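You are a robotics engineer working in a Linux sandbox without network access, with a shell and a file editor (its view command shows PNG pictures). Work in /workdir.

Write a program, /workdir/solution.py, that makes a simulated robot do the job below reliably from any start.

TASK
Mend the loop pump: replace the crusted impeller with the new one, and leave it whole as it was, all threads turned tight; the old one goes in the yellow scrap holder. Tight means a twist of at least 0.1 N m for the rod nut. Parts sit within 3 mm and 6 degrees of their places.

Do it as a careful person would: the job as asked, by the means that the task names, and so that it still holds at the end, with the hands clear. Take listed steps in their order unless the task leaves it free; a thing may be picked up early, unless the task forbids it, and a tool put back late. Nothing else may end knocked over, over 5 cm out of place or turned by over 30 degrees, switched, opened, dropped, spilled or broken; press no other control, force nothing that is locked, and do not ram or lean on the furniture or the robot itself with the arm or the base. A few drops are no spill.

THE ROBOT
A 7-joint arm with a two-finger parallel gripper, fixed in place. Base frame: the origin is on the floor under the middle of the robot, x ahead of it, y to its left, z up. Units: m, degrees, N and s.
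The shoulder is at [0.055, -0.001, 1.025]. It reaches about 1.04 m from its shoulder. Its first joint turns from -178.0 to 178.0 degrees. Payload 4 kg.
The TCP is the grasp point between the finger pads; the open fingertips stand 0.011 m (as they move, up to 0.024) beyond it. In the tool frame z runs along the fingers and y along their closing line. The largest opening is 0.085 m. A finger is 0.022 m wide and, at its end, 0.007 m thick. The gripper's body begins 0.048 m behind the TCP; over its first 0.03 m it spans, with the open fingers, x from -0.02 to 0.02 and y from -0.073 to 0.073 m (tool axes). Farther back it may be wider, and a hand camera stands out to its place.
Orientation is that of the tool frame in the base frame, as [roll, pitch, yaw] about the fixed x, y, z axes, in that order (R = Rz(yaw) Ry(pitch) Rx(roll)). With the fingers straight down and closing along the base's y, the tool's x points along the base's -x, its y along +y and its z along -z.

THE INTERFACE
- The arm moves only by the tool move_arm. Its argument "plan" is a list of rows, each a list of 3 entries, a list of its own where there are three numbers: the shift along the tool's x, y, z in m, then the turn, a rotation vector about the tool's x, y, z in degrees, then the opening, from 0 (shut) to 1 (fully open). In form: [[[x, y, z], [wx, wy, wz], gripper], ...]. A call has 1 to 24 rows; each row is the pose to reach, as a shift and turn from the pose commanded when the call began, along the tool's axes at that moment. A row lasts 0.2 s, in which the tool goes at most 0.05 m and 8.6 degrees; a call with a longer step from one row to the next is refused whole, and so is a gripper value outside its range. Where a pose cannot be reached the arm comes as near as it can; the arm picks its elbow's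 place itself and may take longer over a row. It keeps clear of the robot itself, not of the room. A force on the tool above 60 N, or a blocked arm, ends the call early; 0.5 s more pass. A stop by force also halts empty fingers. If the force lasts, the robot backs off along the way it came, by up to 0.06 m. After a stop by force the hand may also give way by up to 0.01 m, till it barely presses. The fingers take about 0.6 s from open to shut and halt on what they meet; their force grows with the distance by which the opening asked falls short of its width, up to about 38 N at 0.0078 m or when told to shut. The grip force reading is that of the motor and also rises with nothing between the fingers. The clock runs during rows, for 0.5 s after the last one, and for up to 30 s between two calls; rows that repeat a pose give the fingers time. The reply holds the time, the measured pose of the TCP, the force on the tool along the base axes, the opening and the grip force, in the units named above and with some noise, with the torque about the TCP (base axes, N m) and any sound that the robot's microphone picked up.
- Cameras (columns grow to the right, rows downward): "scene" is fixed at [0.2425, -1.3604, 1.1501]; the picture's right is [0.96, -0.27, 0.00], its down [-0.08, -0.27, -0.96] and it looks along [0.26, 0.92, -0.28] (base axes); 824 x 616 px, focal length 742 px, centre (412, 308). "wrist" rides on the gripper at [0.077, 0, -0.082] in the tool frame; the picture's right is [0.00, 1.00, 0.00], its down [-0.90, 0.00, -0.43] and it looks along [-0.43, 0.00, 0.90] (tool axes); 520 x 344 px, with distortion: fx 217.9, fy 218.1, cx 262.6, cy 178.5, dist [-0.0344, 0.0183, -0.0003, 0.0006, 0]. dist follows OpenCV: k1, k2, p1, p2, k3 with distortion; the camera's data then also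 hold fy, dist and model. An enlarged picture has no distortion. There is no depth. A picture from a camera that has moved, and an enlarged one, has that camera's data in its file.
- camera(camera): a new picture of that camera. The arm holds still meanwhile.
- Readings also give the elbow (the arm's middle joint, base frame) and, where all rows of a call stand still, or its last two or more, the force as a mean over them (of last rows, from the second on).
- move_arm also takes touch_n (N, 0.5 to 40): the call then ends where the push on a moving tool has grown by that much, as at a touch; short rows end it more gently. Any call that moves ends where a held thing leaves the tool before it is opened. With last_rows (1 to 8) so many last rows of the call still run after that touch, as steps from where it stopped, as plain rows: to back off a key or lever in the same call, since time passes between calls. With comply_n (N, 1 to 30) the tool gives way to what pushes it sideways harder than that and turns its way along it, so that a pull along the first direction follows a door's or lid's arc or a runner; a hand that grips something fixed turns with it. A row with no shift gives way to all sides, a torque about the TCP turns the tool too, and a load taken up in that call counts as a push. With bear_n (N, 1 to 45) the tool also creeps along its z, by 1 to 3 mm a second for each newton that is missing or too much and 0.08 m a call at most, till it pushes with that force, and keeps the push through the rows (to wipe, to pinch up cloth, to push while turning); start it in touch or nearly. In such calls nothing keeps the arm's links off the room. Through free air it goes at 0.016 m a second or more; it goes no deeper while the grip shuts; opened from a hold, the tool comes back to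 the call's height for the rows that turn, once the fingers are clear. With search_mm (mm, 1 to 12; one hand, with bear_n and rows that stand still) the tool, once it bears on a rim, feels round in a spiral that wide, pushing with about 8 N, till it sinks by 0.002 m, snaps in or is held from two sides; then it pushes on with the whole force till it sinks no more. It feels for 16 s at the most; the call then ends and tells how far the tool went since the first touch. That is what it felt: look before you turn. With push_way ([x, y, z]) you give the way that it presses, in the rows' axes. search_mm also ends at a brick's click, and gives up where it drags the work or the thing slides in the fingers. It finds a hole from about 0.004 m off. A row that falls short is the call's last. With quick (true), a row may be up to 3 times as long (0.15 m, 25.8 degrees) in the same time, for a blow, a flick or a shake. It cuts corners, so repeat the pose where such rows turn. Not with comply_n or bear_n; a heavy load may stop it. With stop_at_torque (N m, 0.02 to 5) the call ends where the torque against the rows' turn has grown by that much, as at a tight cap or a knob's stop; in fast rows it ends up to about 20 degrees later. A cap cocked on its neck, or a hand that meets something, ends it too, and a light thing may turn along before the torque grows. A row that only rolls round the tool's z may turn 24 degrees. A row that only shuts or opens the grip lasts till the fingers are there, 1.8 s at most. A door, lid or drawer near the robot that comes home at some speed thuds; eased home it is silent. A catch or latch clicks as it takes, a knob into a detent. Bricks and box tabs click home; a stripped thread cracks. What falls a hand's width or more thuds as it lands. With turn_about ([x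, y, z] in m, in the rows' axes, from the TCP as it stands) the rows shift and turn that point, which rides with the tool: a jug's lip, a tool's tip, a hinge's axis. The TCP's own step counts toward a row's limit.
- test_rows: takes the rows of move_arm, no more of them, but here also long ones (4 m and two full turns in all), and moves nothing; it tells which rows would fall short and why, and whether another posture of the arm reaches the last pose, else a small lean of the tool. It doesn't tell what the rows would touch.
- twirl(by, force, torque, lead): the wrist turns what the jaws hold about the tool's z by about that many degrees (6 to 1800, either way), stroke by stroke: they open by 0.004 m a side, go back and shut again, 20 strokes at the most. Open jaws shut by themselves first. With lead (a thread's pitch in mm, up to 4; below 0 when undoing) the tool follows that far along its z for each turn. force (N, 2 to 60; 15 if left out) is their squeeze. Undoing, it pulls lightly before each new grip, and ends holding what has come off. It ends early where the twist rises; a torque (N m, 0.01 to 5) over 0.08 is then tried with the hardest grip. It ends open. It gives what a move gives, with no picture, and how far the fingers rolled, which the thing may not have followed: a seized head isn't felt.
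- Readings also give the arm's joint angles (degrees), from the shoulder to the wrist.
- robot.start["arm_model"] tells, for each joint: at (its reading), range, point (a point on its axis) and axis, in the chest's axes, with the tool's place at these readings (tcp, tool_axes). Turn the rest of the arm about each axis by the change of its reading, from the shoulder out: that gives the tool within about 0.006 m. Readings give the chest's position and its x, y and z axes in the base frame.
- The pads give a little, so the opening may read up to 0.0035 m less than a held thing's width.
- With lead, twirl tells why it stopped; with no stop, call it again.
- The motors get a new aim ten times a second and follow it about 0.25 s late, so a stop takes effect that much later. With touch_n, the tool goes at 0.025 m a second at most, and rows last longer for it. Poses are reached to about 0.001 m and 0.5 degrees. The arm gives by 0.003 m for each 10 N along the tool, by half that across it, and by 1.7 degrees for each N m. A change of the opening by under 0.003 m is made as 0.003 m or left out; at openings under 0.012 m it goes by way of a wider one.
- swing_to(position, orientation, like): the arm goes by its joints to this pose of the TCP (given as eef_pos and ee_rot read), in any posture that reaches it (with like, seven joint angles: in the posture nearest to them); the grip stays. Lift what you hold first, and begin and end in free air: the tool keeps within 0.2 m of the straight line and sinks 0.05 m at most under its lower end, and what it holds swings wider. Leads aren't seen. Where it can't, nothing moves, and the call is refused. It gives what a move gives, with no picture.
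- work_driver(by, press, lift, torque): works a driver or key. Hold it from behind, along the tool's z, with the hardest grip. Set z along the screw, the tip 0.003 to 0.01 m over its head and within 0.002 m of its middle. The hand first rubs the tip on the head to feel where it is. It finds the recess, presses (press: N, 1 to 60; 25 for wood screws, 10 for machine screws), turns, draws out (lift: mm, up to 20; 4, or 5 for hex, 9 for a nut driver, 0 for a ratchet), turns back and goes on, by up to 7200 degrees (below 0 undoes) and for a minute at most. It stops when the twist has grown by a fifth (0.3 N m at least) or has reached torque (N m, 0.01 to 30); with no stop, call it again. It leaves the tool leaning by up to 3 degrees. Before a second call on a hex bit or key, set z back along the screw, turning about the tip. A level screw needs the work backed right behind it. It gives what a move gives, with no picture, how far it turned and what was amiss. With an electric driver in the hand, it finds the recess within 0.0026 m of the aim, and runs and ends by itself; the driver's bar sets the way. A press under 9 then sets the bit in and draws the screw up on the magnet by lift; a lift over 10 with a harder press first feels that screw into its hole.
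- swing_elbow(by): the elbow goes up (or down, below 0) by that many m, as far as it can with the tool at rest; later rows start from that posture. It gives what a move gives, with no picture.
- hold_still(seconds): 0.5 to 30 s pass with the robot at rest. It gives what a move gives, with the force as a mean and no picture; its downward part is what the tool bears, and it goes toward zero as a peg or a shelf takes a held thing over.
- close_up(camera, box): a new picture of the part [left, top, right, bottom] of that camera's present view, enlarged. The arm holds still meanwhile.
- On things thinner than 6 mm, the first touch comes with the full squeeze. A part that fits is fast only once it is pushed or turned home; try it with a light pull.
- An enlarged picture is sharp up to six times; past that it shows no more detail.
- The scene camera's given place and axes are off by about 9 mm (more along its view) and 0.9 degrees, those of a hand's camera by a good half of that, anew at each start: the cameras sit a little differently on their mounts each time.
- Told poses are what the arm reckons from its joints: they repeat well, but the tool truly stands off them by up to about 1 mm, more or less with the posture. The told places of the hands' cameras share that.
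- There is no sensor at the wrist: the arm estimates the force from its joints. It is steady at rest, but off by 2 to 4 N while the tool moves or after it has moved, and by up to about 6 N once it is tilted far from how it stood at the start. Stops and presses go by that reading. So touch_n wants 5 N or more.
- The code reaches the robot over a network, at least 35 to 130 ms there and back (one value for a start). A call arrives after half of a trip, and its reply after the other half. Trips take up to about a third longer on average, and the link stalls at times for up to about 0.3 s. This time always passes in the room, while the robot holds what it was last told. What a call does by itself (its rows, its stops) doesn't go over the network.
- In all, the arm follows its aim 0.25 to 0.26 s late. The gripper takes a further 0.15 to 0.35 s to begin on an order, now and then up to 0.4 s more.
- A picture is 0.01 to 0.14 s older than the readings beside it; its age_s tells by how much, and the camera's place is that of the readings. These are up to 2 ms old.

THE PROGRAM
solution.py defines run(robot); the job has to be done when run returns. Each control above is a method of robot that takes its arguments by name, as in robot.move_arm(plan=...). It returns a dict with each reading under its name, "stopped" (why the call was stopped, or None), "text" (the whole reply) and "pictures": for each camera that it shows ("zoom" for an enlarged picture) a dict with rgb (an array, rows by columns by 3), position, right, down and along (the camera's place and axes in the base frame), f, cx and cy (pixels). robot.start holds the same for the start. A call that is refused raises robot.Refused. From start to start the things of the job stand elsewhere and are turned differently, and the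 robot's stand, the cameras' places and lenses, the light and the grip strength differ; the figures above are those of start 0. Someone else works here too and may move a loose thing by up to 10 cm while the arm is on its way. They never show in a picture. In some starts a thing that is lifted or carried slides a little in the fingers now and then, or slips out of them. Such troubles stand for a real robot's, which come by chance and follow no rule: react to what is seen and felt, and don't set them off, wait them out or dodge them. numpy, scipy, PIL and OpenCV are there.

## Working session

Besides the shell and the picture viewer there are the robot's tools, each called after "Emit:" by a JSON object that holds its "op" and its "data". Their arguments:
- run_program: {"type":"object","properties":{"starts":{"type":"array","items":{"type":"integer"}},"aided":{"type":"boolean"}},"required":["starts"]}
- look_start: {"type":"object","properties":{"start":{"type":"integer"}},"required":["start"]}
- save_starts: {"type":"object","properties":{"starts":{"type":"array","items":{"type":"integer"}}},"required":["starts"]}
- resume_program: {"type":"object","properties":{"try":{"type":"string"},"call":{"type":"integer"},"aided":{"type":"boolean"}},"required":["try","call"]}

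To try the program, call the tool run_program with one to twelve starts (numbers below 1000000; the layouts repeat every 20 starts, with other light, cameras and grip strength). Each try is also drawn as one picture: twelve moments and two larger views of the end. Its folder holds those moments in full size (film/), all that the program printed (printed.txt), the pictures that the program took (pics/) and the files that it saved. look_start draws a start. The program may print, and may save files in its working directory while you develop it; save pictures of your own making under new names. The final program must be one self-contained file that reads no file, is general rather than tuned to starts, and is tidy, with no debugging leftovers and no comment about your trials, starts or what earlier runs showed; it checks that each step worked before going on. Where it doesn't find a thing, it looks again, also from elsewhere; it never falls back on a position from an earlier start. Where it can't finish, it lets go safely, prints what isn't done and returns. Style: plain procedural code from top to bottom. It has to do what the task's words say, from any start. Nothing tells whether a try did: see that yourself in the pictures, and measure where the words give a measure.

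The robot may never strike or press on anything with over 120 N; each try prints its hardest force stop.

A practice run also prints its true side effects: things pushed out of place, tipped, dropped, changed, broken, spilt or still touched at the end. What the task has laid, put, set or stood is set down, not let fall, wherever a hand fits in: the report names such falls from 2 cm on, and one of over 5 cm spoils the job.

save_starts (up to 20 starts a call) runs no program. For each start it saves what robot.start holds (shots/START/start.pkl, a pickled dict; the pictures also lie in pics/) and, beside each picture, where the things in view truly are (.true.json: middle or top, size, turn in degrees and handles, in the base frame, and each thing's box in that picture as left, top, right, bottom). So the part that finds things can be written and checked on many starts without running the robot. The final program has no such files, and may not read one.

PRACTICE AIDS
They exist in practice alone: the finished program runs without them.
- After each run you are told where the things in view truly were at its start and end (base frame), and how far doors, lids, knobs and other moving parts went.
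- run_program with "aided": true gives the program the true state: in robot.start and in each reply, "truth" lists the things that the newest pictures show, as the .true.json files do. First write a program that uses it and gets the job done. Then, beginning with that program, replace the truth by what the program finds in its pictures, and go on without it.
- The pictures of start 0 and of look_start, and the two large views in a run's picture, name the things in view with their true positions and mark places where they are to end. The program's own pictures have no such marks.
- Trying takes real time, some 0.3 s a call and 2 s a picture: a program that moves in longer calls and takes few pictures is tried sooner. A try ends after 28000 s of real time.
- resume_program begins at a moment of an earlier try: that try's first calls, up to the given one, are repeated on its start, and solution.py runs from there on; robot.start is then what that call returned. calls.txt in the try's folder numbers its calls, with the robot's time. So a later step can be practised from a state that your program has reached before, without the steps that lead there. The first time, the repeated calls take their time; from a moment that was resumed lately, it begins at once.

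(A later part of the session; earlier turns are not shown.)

```bash
cd /workdir; ls -ld --time-style=full-iso runs/*; cat runs/005_start0/printed.txt
```

```text
drwxr-xr-x 3 agent agent 4096 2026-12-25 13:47:34.078589104 +0000 runs/002_start1
drwxr-xr-x 4 agent agent 4096 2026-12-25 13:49:08.826593101 +0000 runs/003_start0
drwxr-xr-x 4 agent agent 4096 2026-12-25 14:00:05.410620794 +0000 runs/004_start0
drwxr-xr-x 4 agent agent 4096 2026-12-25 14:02:14.754626250 +0000 runs/005_start0
drwxr-xr-x 4 agent agent 4096 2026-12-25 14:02:16.654626330 +0000 runs/005_start1
drwxr-xr-x 4 agent agent 4096 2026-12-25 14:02:19.710626459 +0000 runs/005_start2
drwxr-xr-x 4 agent agent 4096 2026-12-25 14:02:17.726626375 +0000 runs/005_start3
swing 5.2 [0.4201, -0.4497, 1.0497] [179.7, 0.1, -50.2] F [-2.1, -1.0, 0.0] M [-0.02, -0.48, -0.19] gap 0.085 0.1 j7 2.1 stop None
[0, 0, 0] (0, 0, 0) 1 0 -> 6.0 [0.4198, -0.4499, 1.05] [179.8, 0.1, -50.3] [-2.1, -0.9, 0.0] [-0.03, -0.48, -0.19] 2.1
[0, 0, 0] (0, 0, 0) 1 0 -> 6.8 [0.4198, -0.4499, 1.0499] [179.8, 0.1, -50.3] [-2.2, -1.0, 0.0] [-0.02, -0.49, -0.19] 2.1
[0, 0, 0] (0, 0, 0) 1 0 -> 7.5 [0.4198, -0.4499, 1.0499] [179.8, 0.1, -50.3] [-2.2, -0.9, 0.0] [-0.03, -0.47, -0.19] 2.1
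[0.0003, 0, 0] (0, 0, 0) 1 0 -> 8.3 [0.4198, -0.4499, 1.0499] [179.8, 0.1, -50.3] [-2.2, -0.9, 0.0] [-0.04, -0.48, -0.19] 2.1
[0.0003, 0, 0] (0, 0, 0) 1 0 -> 9.1 [0.4209, -0.4498, 1.0498] [179.8, 0.1, -50.3] [-2.0, -0.8, -0.3] [-0.09, -0.38, -0.11] 2.0
[0.0003, 0, 0] (0, 0, 0) 1 0 -> 9.8 [0.4206, -0.4511, 1.0498] [179.8, 0.1, -50.3] [-1.7, -0.8, -0.4] [-0.03, -0.33, -0.17] 2.1
[0.0003, 0, 0] (0, 0, 0) 1 0 -> 10.6 [0.4207, -0.451, 1.0498] [179.8, 0.1, -50.3] [-1.7, -0.9, -0.4] [-0.02, -0.32, -0.16] 2.1
[0.0003, 0, 0] (0, 0, 0) 1 0 -> 11.4 [0.4207, -0.451, 1.0499] [179.8, 0.1, -50.3] [-1.7, -0.9, -0.4] [-0.02, -0.33, -0.17] 2.1
[0.0003, 0, 0] (0, 0, 0) 1 0 -> 12.1 [0.4214, -0.4511, 1.0497] [179.8, 0.1, -50.3] [-1.5, -0.8, -0.5] [-0.03, -0.44, -0.06] 2.1
[-0.0003, 0, 0] (0, 0, 0) 1 0 -> 12.9 [0.4212, -0.4512, 1.0501] [179.8, 0.1, -50.3] [-1.5, -0.9, -0.4] [-0.01, -0.43, -0.05] 2.1
[-0.0003, 0, 0] (0, 0, 0) 1 0 -> 13.7 [0.4211, -0.4512, 1.0501] [179.8, 0.1, -50.3] [-1.5, -1.0, -0.4] [-0.01, -0.44, -0.06] 2.1
[-0.0003, 0, 0] (0, 0, 0) 1 0 -> 14.4 [0.4211, -0.4512, 1.05] [179.8, 0.1, -50.3] [-1.4, -0.9, -0.4] [-0.02, -0.43, -0.05] 2.1
[-0.0003, 0, 0] (0, 0, 0) 1 0 -> 15.2 [0.4204, -0.45, 1.0504] [179.8, 0.1, -50.3] [-1.5, -0.9, -1.0] [-0.09, -0.38, -0.14] 2.1
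[-0.0003, 0, 0] (0, 0, 0) 1 0 -> 16.0 [0.4204, -0.45, 1.0501] [179.8, 0.1, -50.3] [-1.5, -1.0, -1.0] [-0.08, -0.39, -0.15] 2.1
[-0.0003, 0, 0] (0, 0, 0) 1 0 -> 16.8 [0.4204, -0.45, 1.0501] [179.8, 0.1, -50.3] [-1.5, -0.9, -1.0] [-0.09, -0.38, -0.15] 2.1
[0, 0, 0.0003] (0, 0, 0) 1 0 -> 17.5 [0.4204, -0.45, 1.0502] [179.8, 0.1, -50.3] [-1.5, -1.0, -0.9] [-0.09, -0.38, -0.15] 2.1
[0, 0, 0.0003] (0, 0, 0) 1 0 -> 18.3 [0.4203, -0.45, 1.049] [179.8, 0.1, -50.3] [-1.3, -0.8, -0.7] [-0.07, -0.46, -0.25] 2.1
[0, 0, 0.0003] (0, 0, 0) 1 0 -> 19.1 [0.4203, -0.45, 1.049] [179.8, 0.1, -50.3] [-1.3, -0.8, -0.8] [-0.08, -0.45, -0.27] 2.1
[0, 0, 0.0003] (0, 0, 0) 1 0 -> 19.8 [0.4203, -0.45, 1.049] [179.8, 0.1, -50.3] [-1.3, -0.8, -0.8] [-0.07, -0.46, -0.25] 2.1
[0, 0, -0.0003] (0, 0, 0) 1 0 -> 20.6 [0.4203, -0.45, 1.049] [179.8, 0.1, -50.3] [-1.3, -0.8, -0.8] [-0.07, -0.45, -0.27] 2.1
[0, 0, -0.0003] (0, 0, 0) 1 0 -> 21.4 [0.4203, -0.45, 1.049] [179.8, 0.1, -50.3] [-1.3, -0.8, -0.8] [-0.07, -0.46, -0.26] 2.1
[0, 0, -0.0003] (0, 0, 0) 1 0 -> 22.1 [0.4203, -0.45, 1.049] [179.8, 0.1, -50.3] [-1.3, -0.8, -0.8] [-0.07, -0.47, -0.26] 2.1
[0, 0, -0.0003] (0, 0, 0) 1 0 -> 22.9 [0.4205, -0.4499, 1.0502] [179.8, 0.1, -50.3] [-1.2, -0.8, -0.8] [0.03, -0.37, -0.31] 2.1
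[0, 0, -0.02] (0, 0, 0) 1 0 -> 23.6 [0.4205, -0.4497, 1.0698] [179.8, 0.1, -50.3] [-0.2, -0.1, -0.6] [-0.1, -0.11, -0.16] 2.1
[0, 0, 0.02] (0, 0, 0) 1 0 -> 24.4 [0.4207, -0.4497, 1.0506] [-180.0, 0.0, -49.8] [-0.2, -0.4, -1.2] [-0.28, -0.08, -0.22] 2.6
[0, 0, 0] (0, 0, 0) 1 5 -> 26.2 [0.4203, -0.4499, 1.0501] [-179.9, -0.1, -49.8] [-0.6, -0.8, -1.4] [-0.2, -0.09, -0.24] 2.7
[0.02, 0, 0] (0, 0, 0) 1 0 -> 26.9 [0.4317, -0.4651, 1.0507] [-180.0, 0.0, -49.8] [-1.2, -0.3, -0.7] [-0.19, -0.08, -0.15] 2.7
[-0.02, 0, 0] (0, 0, 0) 1 0 -> 27.7 [0.4199, -0.4496, 1.0494] [-179.9, -0.1, -49.8] [-1.2, -0.7, 0.1] [0.06, -0.12, -0.12] 2.8
[0, 0.02, 0] (0, 0, 0) 1 0 -> 28.5 [0.4049, -0.4626, 1.0504] [-179.9, -0.1, -49.8] [0.0, 0.4, 0.4] [-0.12, -0.04, -0.21] 4.8
[0, -0.02, 0] (0, 0, 0) 1 0 -> 29.3 [0.4197, -0.4503, 1.0497] [-180.0, 0.0, -49.9] [0.0, -1.0, 0.6] [0.02, -0.17, -0.3] 2.7
[0, 0, -0.02] (0, 0, 0) 1 0 -> 30.0 [0.4199, -0.4496, 1.07] [-180.0, -0.1, -49.8] [0.7, -1.6, -1.4] [0.14, -0.04, -0.21] 2.7
[0, 0, 0.02] (0, 0, 0) 1 0 -> 30.8 [0.4199, -0.4496, 1.0505] [-179.9, -0.1, -49.8] [0.3, -1.4, -0.3] [-0.01, -0.09, -0.16] 2.8
[0, 0, 0] (0, 0, 0) 1 5 -> 32.6 [0.4199, -0.4497, 1.0504] [-179.9, -0.1, -49.8] [0.4, -1.6, -0.7] [0.0, -0.07, -0.15] 2.8
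[0.02, 0, 0] (0, 0, 0) 1 0 -> 33.3 [0.4322, -0.4652, 1.0506] [-180.0, 0.0, -49.8] [-1.1, -0.2, 0.3] [-0.3, -0.1, -0.24] 2.8
[-0.02, 0, 0] (0, 0, 0) 1 0 -> 34.1 [0.4203, -0.4494, 1.0493] [-179.9, -0.1, -49.8] [-0.5, 0.9, -0.4] [-0.31, -0.17, -0.18] 2.8
[0, 0.02, 0] (0, 0, 0) 1 0 -> 34.9 [0.4047, -0.4627, 1.0499] [-179.9, -0.1, -49.8] [0.7, 0.0, -0.1] [-0.16, 0.12, -0.25] 4.9
[0, -0.02, 0] (0, 0, 0) 1 0 -> 35.7 [0.4203, -0.4501, 1.0501] [-180.0, -0.1, -49.8] [-0.7, -0.7, 0.5] [-0.09, -0.2, -0.06] 2.8
[0, 0, 0] [0, 0, 160] 7 0 -> 38.9 [0.4202, -0.45, 1.0502] [-180.0, 0.1, 149.9] [-0.3, -1.5, 0.4] [0.04, -0.16, -0.05] -139.8
[0, 0, 0] [0, 0, -80] 4 0 -> 40.5 [0.42, -0.4502, 1.0503] [-179.9, -0.1, -129.8] [0.5, 0.2, -1.2] [-0.19, 0.08, -0.29] -80.8
[0, 0, 0] [0, 0, -80] 4 0 -> 42.3 [0.4202, -0.4498, 1.05] [180.0, 0.2, -49.9] [-0.4, -0.6, -0.5] [0.06, -0.09, -0.17] -12.9
[0, 0, 0] [0, 0, -80] 4 0 -> 44.2 [0.4201, -0.4497, 1.0499] [179.7, -0.1, 30.1] [-0.5, -1.6, -1.2] [0.12, -0.34, -0.21] 60.2
[0, 0, 0] [0, 0, -80] 4 0 -> 46.1 [0.4196, -0.4505, 1.0495] [179.8, 0.1, 110.1] [-0.9, 1.2, 0.7] [-0.43, -0.22, -0.14] 135.6
[0, 0, 0] [0, 0, 320] 14 0 -> 51.9 [0.4201, -0.4504, 1.05] [-179.9, 0.1, 149.9] [-1.5, -1.2, 0.0] [0.08, -0.29, -0.08] -139.0
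[0, 0, 0] [0, 0, -80] 4 0 -> 53.7 [0.4197, -0.4504, 1.0505] [-179.9, -0.1, -129.9] [-0.7, -1.0, 0.2] [-0.18, -0.21, -0.35] -79.9
[0, 0, 0] [0, 0, -80] 4 0 -> 55.5 [0.4204, -0.4499, 1.0499] [-180.0, 0.0, -49.6] [0.1, -1.3, -0.2] [0.17, -0.02, -0.11] -13.5
[0, 0, 0] [0, 0, -80] 4 0 -> 57.4 [0.42, -0.4501, 1.0499] [179.8, -0.1, 30.3] [-1.0, -0.1, -1.0] [-0.15, -0.11, -0.07] 60.0
[0, 0, 0] [0, 0, -80] 4 0 -> 59.3 [0.4196, -0.4498, 1.0496] [179.8, 0.0, 110.0] [-0.9, -1.8, 0.1] [0.2, -0.19, 0.01] 135.2
[0, 0, 0] [0, 0, 320] 14 0 -> 64.9 [0.4198, -0.4496, 1.05] [-179.9, 0.1, 149.6] [-0.8, -2.1, 0.4] [0.0, -0.19, -0.12] -140.5
```

View /workdir/pics/m.png

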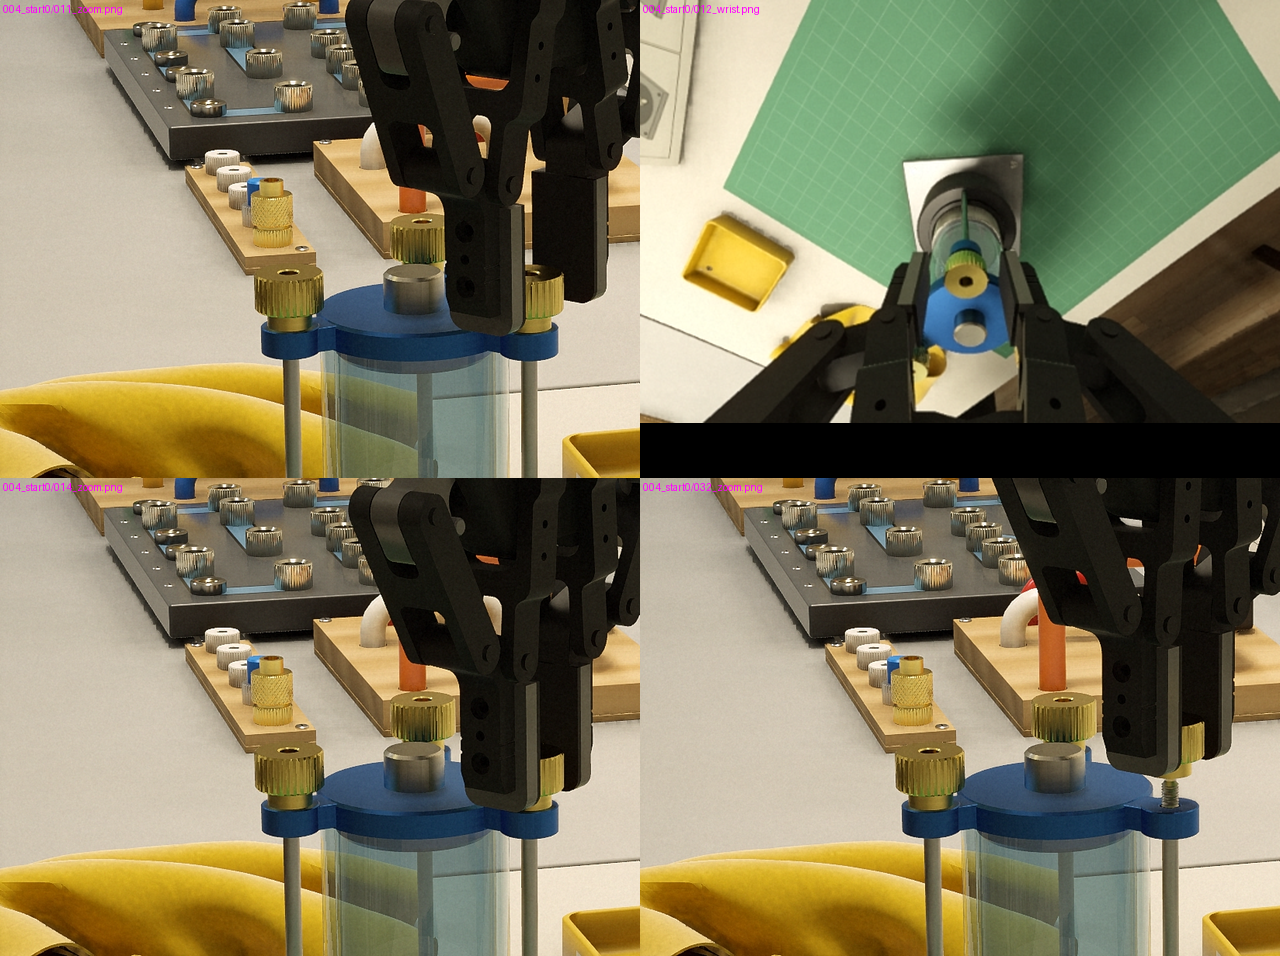

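```bash
cd /workdir && df -h . | tail -1 && cat > dev/rec.py <<'EOF'

# ---------------------------------------------------------------- development harness
import pickle as _pk, os as _os, time as _time, traceback as _tb, builtins as _bi
_LOG = [None]
def log(*a):
    if _LOG[0] is None: _LOG[0] = open('log.txt', 'a')
    _bi.print(*a, file=_LOG[0], flush=True)
def _pack(r):
    r = dict(r)
    r['pictures'] = {k: dict(p, rgb=cv2.imencode('.png', p['rgb'])[1]) for k, p in r.get('pictures', {}).items()}
    return r
def _unpack(r):
    r = dict(r)
    r['pictures'] = {k: dict(p, rgb=cv2.imdecode(p['rgb'], 1)) for k, p in r['pictures'].items()}
    return r
def load_rec(path):
    out = []
    with open(path, 'rb') as f:
        while True:
            try: out.append(_pk.load(f))
            except EOFError: return out
_STD = ('clock','eef_pos','ee_rot','force','moment','finger_gap','grasp_force','joint angles','elbow','chest position','chest axes',"joints allow a turn about the tool's z of",'mean force')
class Rec:
    def __init__(self, robot, replay=None, upto=0):
        self.robot, self.Refused, self.n = robot, robot.Refused, 0
        self.old = load_rec(replay)[:upto+1] if replay else []
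        self.f = open('rec.pkl', 'wb')
        first = self.old[0] if self.old else ('start', {}, _pack(robot.start))
        _pk.dump(first, self.f)
        self.start = _unpack(first[2])
    def __getattr__(self, name):
        def call(**kw):
            self.n += 1
            if self.n < len(self.old):
                item = self.old[self.n]
                if item[0] != name: raise RuntimeError(f'replay differs at {self.n}: {item[0]} / {name}')
            else:
                try: item = (name, kw, _pack(getattr(self.robot, name)(**kw)))
                except self.Refused as e: item = (name, kw, str(e))
            _pk.dump(item, self.f); self.f.flush()
            if isinstance(item[2], str):
                log(f'#{self.n} {name} REFUSED', item[2]); raise self.Refused(item[2])
            r = _unpack(item[2])
            opts = {k: v for k, v in kw.items() if k not in ('plan', 'like')}
            if name in ('camera', 'close_up'):
                log(f'#{self.n} {name}', opts)
                for t in r.get('truth', []):
                    if 'tilt' in t and t['name'] not in ('leaflet',):
                        key = (t['name'], tuple(t['centre']), t['yaw'], t['tilt'])
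                        if key not in self.__dict__.setdefault('told', set()):
                            self.told.add(key); log('      T', t['name'], t['centre'], 'yaw', t['yaw'], 'tilt', t['tilt'], t['foot_top_z'])
            elif 'eef_pos' in r:
                extra = [l for l in r['text'].split('\n') if l.split(':')[0] not in _STD]
                log(f"#{self.n} {name[:5]} t{r['clock']}", *r['eef_pos'], '|', *r['ee_rot'], 'F', *r['force'], 'Mz', r['moment'][2], 'g', r['finger_gap'], r['grasp_force'], 'j7', r['joint angles'][6], opts or '', extra or '')
            else: log(f'#{self.n} {name}', r['text'])
            return r
        return call
_run = run
def run(robot):
    t = _time.process_time()
    try: _run(Rec(robot, *REPLAY))
    except Exception:
        log(_tb.format_exc()); raise
    log('cpu', _time.process_time() - t)
EOF
cat > dev/build.sh <<'EOF'
#!/bin/bash
# usage: build.sh "file1 file2" [replay_try upto]
cd /workdir
cat $1 dev/rec.py > solution.py
if [ -n "$2" ]; then echo "REPLAY = ('/workdir/runs/$2/rec.pkl', $3)" >> solution.py; else echo "REPLAY = ()" >> solution.py; fi
python3 -m py_compile solution.py && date
EOF
chmod +x dev/build.sh
cat > dev/lib1.py <<'EOF'
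import math
from types import SimpleNamespace
import cv2
import numpy as np
from scipy.spatial.transform import Rotation

arm = SimpleNamespace()
def wrap(a, period=360.0):
    return (a + period/2) % period - period/2
def heading(a):
    return np.array([math.cos(math.radians(a)), math.sin(math.radians(a)), 0.0])
def azimuth(p):
    return math.degrees(math.atan2(p[1], p[0] - 0.06))
def pointing(yaw, lean=(0.0, 0.0)):
    return Rotation.from_euler('xyz', [180, 0, yaw], degrees=True).as_matrix() @ Rotation.from_rotvec([lean[0], lean[1], 0], degrees=True).as_matrix()
def read(reply, trust=0.0):
    arm.reply = reply
    arm.pos = np.array(reply['eef_pos'], float)
    arm.rot = Rotation.from_euler('xyz', reply['ee_rot'], degrees=True).as_matrix()
    arm.force = np.array(reply['force'], float)
    arm.gap = reply['finger_gap']
    if trust:
        arm.aim_pos = arm.aim_pos + trust*(arm.pos - arm.aim_pos)
        arm.aim_rot = arm.aim_rot @ Rotation.from_rotvec(trust*Rotation.from_matrix(arm.aim_rot.T @ arm.rot).as_rotvec()).as_matrix()
    return reply
def rebase(reply):
    read(reply)
    arm.aim_pos, arm.aim_rot, arm.fixes = arm.pos, arm.rot, 0
    return reply
def send(rows, free=True, **options):
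    reply = arm.robot.move_arm(plan=[[[float(v) for v in s], [float(v) for v in w], float(g)] for s, w, g in rows], **options)
    shift, turn, arm.opening = rows[-1]
    if reply['stopped'] or 'bear_n' in options or 'comply_n' in options:
        return rebase(reply)
    arm.aim_pos = arm.aim_pos + arm.aim_rot @ shift
    arm.aim_rot = arm.aim_rot @ Rotation.from_rotvec(turn, degrees=True).as_matrix()
    if not free: return read(reply)
    arm.fixes += 1
    return read(reply, max(1/arm.fixes, 0.1))
def tool_yaw(rot=None):
    rot = arm.aim_rot if rot is None else rot
    return math.degrees(math.atan2(rot[1, 0], rot[0, 0]))
def move(pos, yaw=None, lean=(0.0, 0.0), gap=None, step=0.035, free=True, **options):
    pos = np.array(pos, float)
    opening = arm.opening if gap is None else gap/0.085
    while True:
        yaw0 = tool_yaw()
        yaw1 = yaw0 if yaw is None else yaw
        turn = wrap(yaw1 - azimuth(pos)) - wrap(yaw0 - azimuth(arm.aim_pos)) + azimuth(pos) - azimuth(arm.aim_pos)
        lean0 = Rotation.from_matrix(pointing(yaw0).T @ arm.aim_rot).as_rotvec(degrees=True)[:2]
        dlean = np.array(lean) - lean0
        n = max(1, math.ceil(max(np.linalg.norm(pos - arm.aim_pos)/step, (abs(turn) + np.linalg.norm(dlean))/8.2)))
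        rows = []
        for i in range(1, min(n, 20) + 1):
            rot = pointing(yaw0 + turn*i/n, lean0 + dlean*i/n)
            rows.append((arm.aim_rot.T @ (pos - arm.aim_pos)*i/n, Rotation.from_matrix(arm.aim_rot.T @ rot).as_rotvec(degrees=True), opening))
        reply = send(rows, free, **options)
        if n <= 20 or reply['stopped']: return reply
def jaws(gap):
    return send([(np.zeros(3), np.zeros(3), gap/0.085)], free=False)
def roll_rows(by, opening, z=0.0):
    n = math.ceil(abs(by)/23.0)
    return [(np.array([0, 0, z]), np.array([0, 0, by*i/n]), opening) for i in range(1, n + 1)]
def project(pic, P):
    d = np.asarray(P) - pic['position']
    z = d @ pic['along']
    return pic['cx'] + pic['f']*(d @ pic['right'])/z, pic['cy'] + pic['f']*(d @ pic['down'])/z, z
def zoom(camera, P, half):
    if camera == 'scene': pic = arm.robot.start['pictures']['scene']; W, H = 824, 616
    else:
        R = arm.rot; W, H = 520, 344
        pic = dict(position=arm.pos + R @ [0.077,0,-0.082], right=R @ [0,1,0], down=R @ [-0.9025,0,-0.4308], along=R @ [-0.4308,0,0.9025], f=218., cx=262.6, cy=178.5)
    u, v, z = project(pic, P)
    h = half*pic['f']/z; w = h*W/H
    u = min(max(u, w), W - w); v = min(max(v, h), H - h)
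    return arm.robot.close_up(camera=camera, box=[int(max(0,u-w)), int(max(0,v-h)), int(min(W,u+w)), int(min(H,v+h))])
def view(P, yaw, dist, off=25.5, lean=(0.0, 0.0)):
    R = pointing(yaw, lean)
    ray = R @ [-math.sin(math.radians(off)), 0, math.cos(math.radians(off))]
    move(np.array(P) - dist*ray - R @ [0.077, 0, -0.082], yaw, lean)
EOF
cat > dev/e3.py <<'EOF'
def run(robot):
    arm.robot = robot; rebase(robot.start); arm.opening = 1.0
    rebase(robot.swing_to(position=[0.45,-0.42,1.15], orientation=[180,0,0], like=[-50, 30, 7, 60, -5, 86, 50]))
    move([0.45,-0.42,1.15], 0, (0, 15))
    r = robot.camera(camera='wrist')
    r = robot.close_up(camera='wrist', box=[0,0,520,344])
    T = {t['name']: t for t in r['truth']}
    C = np.array(T['pump cover']['centre']); C[2] = 0; Y = T['loop pump']['yaw']
    up = np.array([0,0,1.0])
    az = azimuth(C)
    for dy, dist, lean in [(0,0.24,(0,0)), (120,0.19,(0,0)), (60,0.19,(0,18)), (0,0.18,(0,0)), (-60,0.19,(0,-12)), (-120,0.19,(0,0))]:
        view(C + 0.91*up, az + dy, dist, 25.5, lean)
        zoom('wrist', C + 0.91*up, 0.062)
    angs = [Y + 90 + 120*k for k in range(3)]
    rods = [C + 0.04*heading(a) for a in angs]
    side = 1 if C[1] < T['yellow scrap holder']['top'][1] - 0.28 else -1
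    x0 = T['yellow scrap holder']['top'][0]
    spots = [np.array([x0 - 0.27 + 0.07*k, C[1] + side*0.11, 0]) for k in range(3)] + [np.array([x0 - 0.27 + 0.1*k, C[1] + side*0.19, 0]) for k in range(3)]
    for k, rod in enumerate(rods):
        az = azimuth(rod)
        move(rod + 0.97*up, az - 155, gap=0.032)
        move(rod + 0.926*up, touch_n=8)
        for s in range(6):
            jaws(0.0)
            send(roll_rows(-315, 0.0), free=False)
            jaws(0.030)
            if s == 5: send(roll_rows(200, arm.opening))
            else: send(roll_rows(315, arm.opening))
            move(rod + (0.926 + 0.0007*(s+1))*up)
        rebase(robot.twirl(by=-720, lead=-0.8, force=25)); arm.opening = 0.0
        zoom('scene', C + 0.9*up, 0.06)
        move(rod + 0.96*up)
        move(rod + 0.96*up, az)
        zoom('wrist', arm.pos + arm.rot @ [0,0,0.025], 0.035)
        move(spots[k] + 0.96*up, az)
        move(spots[k] + 0.78*up, az)
        move(spots[k] + 0.760*up, az, step=0.002, touch_n=5)
        jaws(0.032)
        move(spots[k] + 0.81*up, az)
        zoom('wrist', spots[k] + 0.75*up, 0.035)
        move(spots[k] + 0.97*up, az)
    yaw = min([a + 180 for a in angs], key=lambda a: abs(wrap(a - azimuth(C))))
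    def look(z):
        view(C + 0.906*up, yaw, 0.17)
        zoom('wrist', C + 0.9*up, 0.06)
        view(C + z*up, yaw, 0.18 + 0.906 - z, 15)
        zoom('wrist', C + z*up, 0.05)
        zoom('scene', C + 0.85*up, 0.08)
    jaws(0.085)
    for spot, zg, foot, gap, dx, zl in [(spots[3], 0.925, 0.885, 0.032, 0, 0.9), (spots[4], 0.893, 0.821, 0.070, 0.0, 0.89), (spots[5], 0.830, 0.795, 0.068, 0.004, 0.828)]:
        look(zl)
        G = C - dx*heading(yaw)
        move(G + 0.96*up, yaw, gap=gap)
        r = move(G + zg*up, yaw, touch_n=7)
        zoom('scene', C + 0.87*up, 0.08)
        jaws(0.0)
        zoom('wrist', arm.pos + arm.rot @ [0,0,0.025], 0.055)
        move(G + (zg + 0.92 - foot)*up, yaw, touch_n=15)
        zoom('wrist', arm.pos + arm.rot @ [0,0,0.025], 0.055)
        zoom('scene', C + 0.92*up, 0.08)
        move(spot + (zg + 0.92 - foot)*up, yaw)
        move(spot + (zg + 0.75 - foot)*up, yaw)
        move(spot + (zg + 0.735 - foot)*up, yaw, step=0.002, touch_n=5)
        jaws(0.085)
        move(spot + (zg + 0.82 - foot)*up, yaw)
        zoom('wrist', spot + (zg + 0.73 - foot)*up, 0.05)
        move(spot + 0.98*up, yaw)
    look(0.81)
EOF
dev/build.sh "dev/lib1.py dev/e3.py"
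```

```text
/dev/vda        252G  1.5G   80G   2% /
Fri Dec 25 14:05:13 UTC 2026
```

Emit:
{"op": "run_program", "data": {"starts": [0,1], "aided": true}}

```text
start 0: the program ran to its end; ended at 506 s after 223 calls; force stops 0; side effects: none; picture: runs/006_start0/film.png
truly, at the start (base frame, m): loop pump middle [0.421, -0.5, 0.823], turned -136.0 degrees; new impeller middle [0.432, -0.81, 0.754], turned -100.0 degrees; pump cover middle [0.423, -0.502, 0.811], turned -136.0 degrees; reservoir tube middle [0.423, -0.502, 0.856], turned -136.0 degrees; reservoir top middle [0.43, -0.509, 0.897], turned -136.0 degrees; rod nut middle [0.451, -0.531, 0.907], turned -136.0 degrees; rod nut middle [0.434, -0.464, 0.907], turned -136.0 degrees; rod nut middle [0.384, -0.512, 0.907], turned -136.0 degrees; yellow scrap holder top [0.585, -0.28, 0.744], turned -90.0 degrees
truly, at the end (base frame, m): loop pump middle [0.406, -0.51, 0.823], turned 114.0 degrees; new impeller middle [0.432, -0.81, 0.754], turned -100.0 degrees; pump cover middle [0.403, -0.512, 0.811], turned 117.0 degrees; reservoir tube middle [0.487, -0.591, 0.775], turned 138.0 degrees; reservoir top middle [0.434, -0.648, 0.752], turned -10.0 degrees; rod nut middle [0.315, -0.612, 0.748], turned 169.0 degrees; rod nut middle [0.374, -0.61, 0.748], turned 171.0 degrees; rod nut middle [0.488, -0.587, 0.749], turned 46.0 degrees; yellow scrap holder top [0.585, -0.28, 0.744], turned -90.0 degrees; drip towel middle [0.37, -0.227, 0.76], its own corners [[0.311, -0.199, 0.741], [0.344, -0.313, 0.741], [0.413, -0.321, 0.741], [0.466, -0.112, 0.742]], 29% lying open; leaflet middle [0.808, -0.546, 0.873], turned -81.0 degrees; blue spares tray middle [0.447, -0.83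, 0.746], turned -100.0 degrees

start 1: the program crashed; ended at 419 s after 201 calls; force stops 0; side effects: rod nut on the floor; picture: runs/006_start1/film.png
truly, at the start (base frame, m): loop pump middle [0.417, -0.363, 0.823], turned -98.0 degrees; new impeller middle [0.577, -0.665, 0.754], turned -98.0 degrees; pump cover middle [0.42, -0.364, 0.811], turned -98.0 degrees; reservoir tube middle [0.42, -0.364, 0.856], turned -98.0 degrees; reservoir top middle [0.43, -0.365, 0.897], turned -98.0 degrees; rod nut middle [0.46, -0.369, 0.907], turned -98.0 degrees; rod nut middle [0.405, -0.327, 0.907], turned -98.0 degrees; rod nut middle [0.396, -0.396, 0.907], turned -98.0 degrees; yellow scrap holder top [0.685, -0.13, 0.744], turned -90.0 degrees
truly, at the end (base frame, m): loop pump middle [0.417, -0.367, 0.823], turned -100.0 degrees; pump cover middle [0.419, -0.368, 0.812], turned -100.0 degrees; reservoir tube middle [0.419, -0.368, 0.856], turned -100.0 degrees; reservoir top middle [0.429, -0.369, 0.898], turned -100.0 degrees; rod nut middle [0.439, -0.352, 0.907], turned 91.0 degrees; rod nut middle [0.405, -0.33, 0.907], turned -100.0 degrees; yellow scrap holder top [0.685, -0.13, 0.744], turned -90.0 degrees; drip towel middle [0.47, -0.077, 0.76], its own corners [[0.411, -0.049, 0.741], [0.444, -0.163, 0.741], [0.513, -0.171, 0.741], [0.566, 0.038, 0.742]], 29% lying open
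Traceback (most recent call last):
  File "solution.py", line 209, in run
    try: _run(Rec(robot, *REPLAY))
         ~~~~^^^^^^^^^^^^^^^^^^^^^
  File "solution.py", line 131, in run
    look(zl)
    ~~~~^^^^
  File "solution.py", line 125, in look
    zoom('wrist', C + 0.9*up, 0.06)
    ~~~~^^^^^^^^^^^^^^^^^^^^^^^^^^^
  File "solution.py", line 76, in zoom
    return arm.robot.close_up(camera=camera, box=[int(max(0,u-w)), int(max(0,v-h)), int(min(W,u+w)), int(min(H,v+h))])
           ~~~~~~~~~~~~~~~~~~^^^^^^^^^^^^^^^^^^^^^^^^^^^^^^^^^^^^^^^^^^^^^^^^^^^^^^^^^^^^^^^^^^^^^^^^^^^^^^^^^^^^^^^^^
  File "solution.py", line 190, in call
    log(f'#{self.n} {name} REFUSED', item[2]); raise self.Refused(item[2])
                                               ^^^^^^^^^^^^^^^^^^^^^^^^^^^
Refused: 4357 is not a number from 0 to 520
```

```bash
cd /workdir; ls runs/006_start0; sed -n '1,400p' runs/006_start0/log.txt | cut -c1-230 | awk 'NR<=75'
```

```text
calls.txt
film
film.png
log.txt
pics
printed.txt
rec.pkl
solution.py
#1 swing t7.6 0.45 -0.4199 1.1502 | 180.0 0.1 0.0 F -0.9 -1.8 0.6 Mz -0.09 g 0.085 0.1 j7 47.9 {'position': [0.45, -0.42, 1.15], 'orientation': [180, 0, 0]} 
#2 move_ t8.6 0.4505 -0.4195 1.1499 | 179.9 -14.9 0.2 F -0.6 0.7 1.1 Mz -0.12 g 0.085 0.1 j7 52.7  
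#3 camera {'camera': 'wrist'}
      T loop pump [0.421, -0.5, 0.823] yaw -136.0 tilt 0 [0.74, 0.906]
      T new impeller [0.432, -0.81, 0.754] yaw -100.0 tilt 0 [0.744, 0.764]
      T pump cover [0.423, -0.502, 0.811] yaw -136.0 tilt 0 [0.795, 0.828]
      T reservoir tube [0.423, -0.502, 0.856] yaw -136.0 tilt 0 [0.821, 0.891]
      T reservoir top [0.43, -0.509, 0.897] yaw -136.0 tilt 0 [0.885, 0.91]
      T rod nut [0.451, -0.531, 0.907] yaw -136.0 tilt 0 [0.899, 0.915]
      T rod nut [0.434, -0.464, 0.907] yaw -136.0 tilt 0 [0.899, 0.915]
      T rod nut [0.384, -0.512, 0.907] yaw -136.0 tilt 0 [0.899, 0.915]
#4 close_up {'camera': 'wrist', 'box': [0, 0, 520, 344]}
#5 move_ t11.2 0.4377 -0.5241 1.0446 | -179.8 -0.2 -54.5 F -0.8 -1.9 0.8 Mz -0.01 g 0.085 0.1 j7 2.5  
#6 close_up {'camera': 'wrist', 'box': [177, 122, 347, 235]}
      T blue spares tray [0.447, -0.83, 0.746] yaw -100.0 tilt 0 [0.74, 0.752]
#7 move_ t14.8 0.4248 -0.4977 1.0 | -180.0 0.0 66.0 F -1.1 -0.7 -0.4 Mz -0.17 g 0.085 0.0 j7 117.9  
#8 close_up {'camera': 'wrist', 'box': [155, 107, 370, 249]}
#9 move_ t17.6 0.4 -0.504 0.9958 | -179.9 -18.1 5.7 F 0.1 -0.4 0.7 Mz 0.05 g 0.085 0.0 j7 74.3  
#10 close_up {'camera': 'wrist', 'box': [155, 107, 371, 250]}
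#11 move_ t20.3 0.4235 -0.5019 0.9901 | 179.9 -0.1 -54.2 F -0.2 -0.2 -0.1 Mz -0.08 g 0.085 0.0 j7 6.5  
#12 close_up {'camera': 'wrist', 'box': [149, 103, 376, 253]}
#13 move_ t22.7 0.4134 -0.5233 0.9959 | -179.8 12.1 -114.1 F -0.3 0.1 1.0 Mz -0.11 g 0.085 0.0 j7 -51.2  
#14 close_up {'camera': 'wrist', 'box': [155, 107, 370, 250]}
#15 move_ t25.2 0.4187 -0.5021 0.9994 | -180.0 0.1 -174.2 F -1.0 -0.7 -0.1 Mz -0.08 g 0.085 0.1 j7 -106.4  
#16 close_up {'camera': 'wrist', 'box': [154, 106, 369, 249]}
#17 move_ t27.1 0.451 -0.5303 0.9693 | 179.8 0.0 151.3 F -1.2 0.0 -0.1 Mz -0.18 g 0.0324 0.1 j7 -143.5  
#18 move_ t29.4 0.4507 -0.5306 0.9254 | 179.8 0.0 151.4 F -0.3 -0.5 1.1 Mz -0.26 g 0.0324 0.0 j7 -141.2 {'touch_n': 8} 
#19 move_ t30.6 0.4505 -0.531 0.9255 | 179.9 0.0 151.4 F -0.6 -1.6 1.0 Mz -0.2 g 0.0187 38.2 j7 -141.2  
#20 move_ t36.3 0.4505 -0.5311 0.9262 | -180.0 0.1 106.4 F -1.2 0.5 -0.3 Mz -0.29 g 0.0183 37.6 j7 143.5  
#21 move_ t37.3 0.4505 -0.5311 0.9264 | -180.0 0.1 106.4 F 0.2 -0.8 -0.3 Mz -0.17 g 0.0304 0.0 j7 143.5  
#22 move_ t43.0 0.4509 -0.5308 0.9268 | 180.0 0.0 151.3 F 0.0 -2.1 -0.5 Mz -0.07 g 0.0304 0.2 j7 -137.7  
#23 move_ t43.8 0.4511 -0.5307 0.9267 | 180.0 0.0 151.3 F 0.1 -2.1 -0.9 Mz -0.18 g 0.0304 0.1 j7 -137.7  
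#24 move_ t45.0 0.4509 -0.5313 0.9269 | 180.0 0.1 151.3 F 0.6 -4.0 -0.8 Mz -0.16 g 0.0183 37.7 j7 -137.7  
#25 move_ t50.7 0.4508 -0.531 0.9277 | 179.9 0.1 106.5 F -0.4 -1.4 2.6 Mz -0.1 g 0.0183 38.3 j7 143.9  
#26 move_ t51.9 0.4508 -0.531 0.9266 | 180.0 0.1 106.5 F -0.9 -1.8 0.0 Mz -0.01 g 0.0296 0.1 j7 143.8  
#27 move_ t57.6 0.4509 -0.5304 0.9269 | -179.9 -0.2 151.4 F -0.4 -0.5 -0.2 Mz -0.25 g 0.0296 0.1 j7 -137.7  
#28 move_ t58.4 0.4506 -0.5306 0.9272 | -179.9 -0.1 151.4 F -0.1 -0.1 0.0 Mz -0.13 g 0.0296 0.2 j7 -137.7  
#29 move_ t59.7 0.4505 -0.5309 0.9273 | -179.9 -0.1 151.4 F -0.2 -1.1 0.1 Mz -0.15 g 0.0183 37.6 j7 -137.7  
#30 move_ t65.5 0.4507 -0.5302 0.9281 | 179.9 0.0 106.4 F -1.0 -0.9 2.9 Mz -0.07 g 0.0183 37.4 j7 143.7  
#31 move_ t66.6 0.4504 -0.5304 0.9271 | 179.9 0.0 106.4 F -1.0 -1.9 0.4 Mz -0.12 g 0.0296 0.1 j7 143.7  
#32 move_ t72.3 0.4506 -0.5306 0.9274 | -180.0 0.0 151.1 F -0.3 -1.3 0.4 Mz -0.13 g 0.0296 0.1 j7 -137.3  
#33 move_ t73.1 0.4507 -0.5307 0.9281 | 180.0 0.0 151.4 F -0.3 -1.3 0.6 Mz -0.1 g 0.0296 0.1 j7 -137.1  
#34 move_ t74.3 0.4506 -0.531 0.9282 | 180.0 0.0 151.4 F -0.2 -2.0 0.8 Mz -0.13 g 0.0183 37.9 j7 -137.1  
#35 move_ t80.0 0.4507 -0.5306 0.9289 | 179.9 0.0 106.5 F -0.4 -1.2 2.7 Mz -0.36 g 0.0183 37.7 j7 142.1  
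#36 move_ t81.2 0.4507 -0.5304 0.9278 | 179.8 0.0 106.5 F -0.1 -0.9 0.5 Mz -0.12 g 0.0296 0.0 j7 142.1  
#37 move_ t86.8 0.4511 -0.5308 0.9287 | -179.9 -0.1 151.3 F -0.3 -0.3 -0.6 Mz -0.09 g 0.0296 0.0 j7 -137.5  
#38 move_ t87.6 0.4507 -0.5309 0.9285 | -179.9 -0.2 151.5 F -0.3 -0.3 -0.5 Mz -0.1 g 0.0296 0.0 j7 -137.2  
#39 move_ t88.8 0.4506 -0.5312 0.9286 | -179.9 -0.1 151.5 F -0.3 -1.3 -0.4 Mz -0.1 g 0.0183 37.2 j7 -137.2  
#40 move_ t94.4 0.4506 -0.5307 0.9294 | 179.9 0.1 106.6 F -1.0 -1.4 1.5 Mz -0.38 g 0.0183 37.2 j7 142.1  
#41 move_ t95.5 0.4508 -0.5308 0.9281 | 179.9 0.1 106.6 F -1.1 -1.8 -0.5 Mz -0.21 g 0.0304 0.1 j7 142.0  
#42 move_ t101.2 0.4505 -0.5308 0.9289 | -180.0 0.0 151.2 F -0.6 -1.0 0.0 Mz -0.02 g 0.0304 0.1 j7 -137.2  
#43 move_ t102.0 0.4506 -0.5306 0.9287 | 180.0 0.1 151.5 F -0.6 -1.0 0.0 Mz 0.08 g 0.0304 0.0 j7 -136.9  
#44 move_ t103.2 0.4505 -0.5309 0.9289 | 180.0 0.1 151.5 F -0.5 -1.7 0.2 Mz 0.04 g 0.0183 38.1 j7 -136.9  
#45 move_ t108.8 0.4509 -0.5306 0.9295 | 179.9 0.1 106.5 F -1.1 -0.8 0.4 Mz -0.19 g 0.0183 38.0 j7 142.3  
#46 move_ t109.9 0.4507 -0.5306 0.9291 | 179.9 0.1 106.4 F -0.7 -1.6 -0.9 Mz -0.17 g 0.0304 0.0 j7 142.2  
#47 move_ t113.7 0.4509 -0.5311 0.9292 | -179.9 0.0 -93.7 F -1.2 -0.7 0.8 Mz -0.2 g 0.0304 0.2 j7 -25.3  
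#48 move_ t114.5 0.4509 -0.5312 0.93 | -179.9 0.0 -93.6 F -1.6 -0.7 0.9 Mz -0.23 g 0.0304 0.1 j7 -25.2  
#49 twirl t140.3 0.4515 -0.5312 0.9353 | -179.9 0.0 96.2 F -0.8 -0.5 -0.4 Mz -0.18 g 0.0199 38.0 j7 150.7 {'by': -720, 'lead': -0.8, 'force': 25} ['fingers rolled: -370.0', 'strokes: 3', 'stopped: it has come off its thread and is
#50 close_up {'camera': 'scene', 'box': [297, 255, 428, 353]}
      T loop pump [0.422, -0.5, 0.823] yaw -136.0 tilt 0 [0.74, 0.906]
      T rod nut [0.452, -0.532, 0.916] yaw -42.0 tilt 0 [0.908, 0.924]
      T rod nut [0.435, -0.464, 0.907] yaw -136.0 tilt 0 [0.899, 0.915]
      T rod nut [0.385, -0.512, 0.907] yaw -136.0 tilt 0 [0.899, 0.915]
#51 move_ t141.2 0.4509 -0.5306 0.9592 | -179.9 -0.1 96.2 F 0.9 -1.6 -1.0 Mz -0.24 g 0.0199 37.8 j7 150.6  
#52 move_ t145.5 0.4508 -0.531 0.9607 | 179.8 -0.2 -53.6 F -1.0 -0.9 -0.4 Mz -0.06 g 0.0199 37.6 j7 7.2  
#53 close_up {'camera': 'wrist', 'box': [173, 159, 351, 276]}
      T rod nut [0.451, -0.531, 0.942] yaw 169.0 tilt 1 [0.934, 0.95]
#54 move_ t147.2 0.3154 -0.6125 0.9598 | -179.6 -0.1 -53.4 F -2.5 0.3 -1.4 Mz -0.23 g 0.0199 38.0 j7 21.1  
#55 move_ t149.0 0.3153 -0.6129 0.781 | -179.8 -0.2 -53.4 F 1.6 -0.8 -0.2 Mz -0.1 g 0.0199 37.6 j7 25.6  
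#56 move_ t151.6 0.315 -0.6121 0.7667 | -179.8 -0.1 -53.4 F -0.7 -1.2 0.4 Mz -0.25 g 0.0199 37.6 j7 25.7 {'touch_n': 5} ["stopped in row 10: the force on the tool changed by as much as was asked; the commanded pose now lies on the
#57 move_ t152.6 0.315 -0.612 0.7666 | -179.8 -0.1 -53.4 F -0.7 -1.5 0.0 Mz -0.24 g 0.0316 0.1 j7 25.7  
#58 move_ t153.6 0.3148 -0.6123 0.8103 | 179.9 0.3 -53.9 F -0.9 -1.0 -0.8 Mz -0.18 g 0.0316 0.0 j7 24.1  
#59 close_up {'camera': 'wrist', 'box': [190, 142, 333, 236]}
      T rod nut [0.315, -0.612, 0.748] yaw 169.0 tilt 0 [0.74, 0.756]
#60 move_ t155.2 0.3144 -0.6107 0.9702 | 179.8 0.0 -53.9 F 0.4 -0.3 -0.4 Mz -0.07 g 0.0316 0.1 j7 20.2  
```

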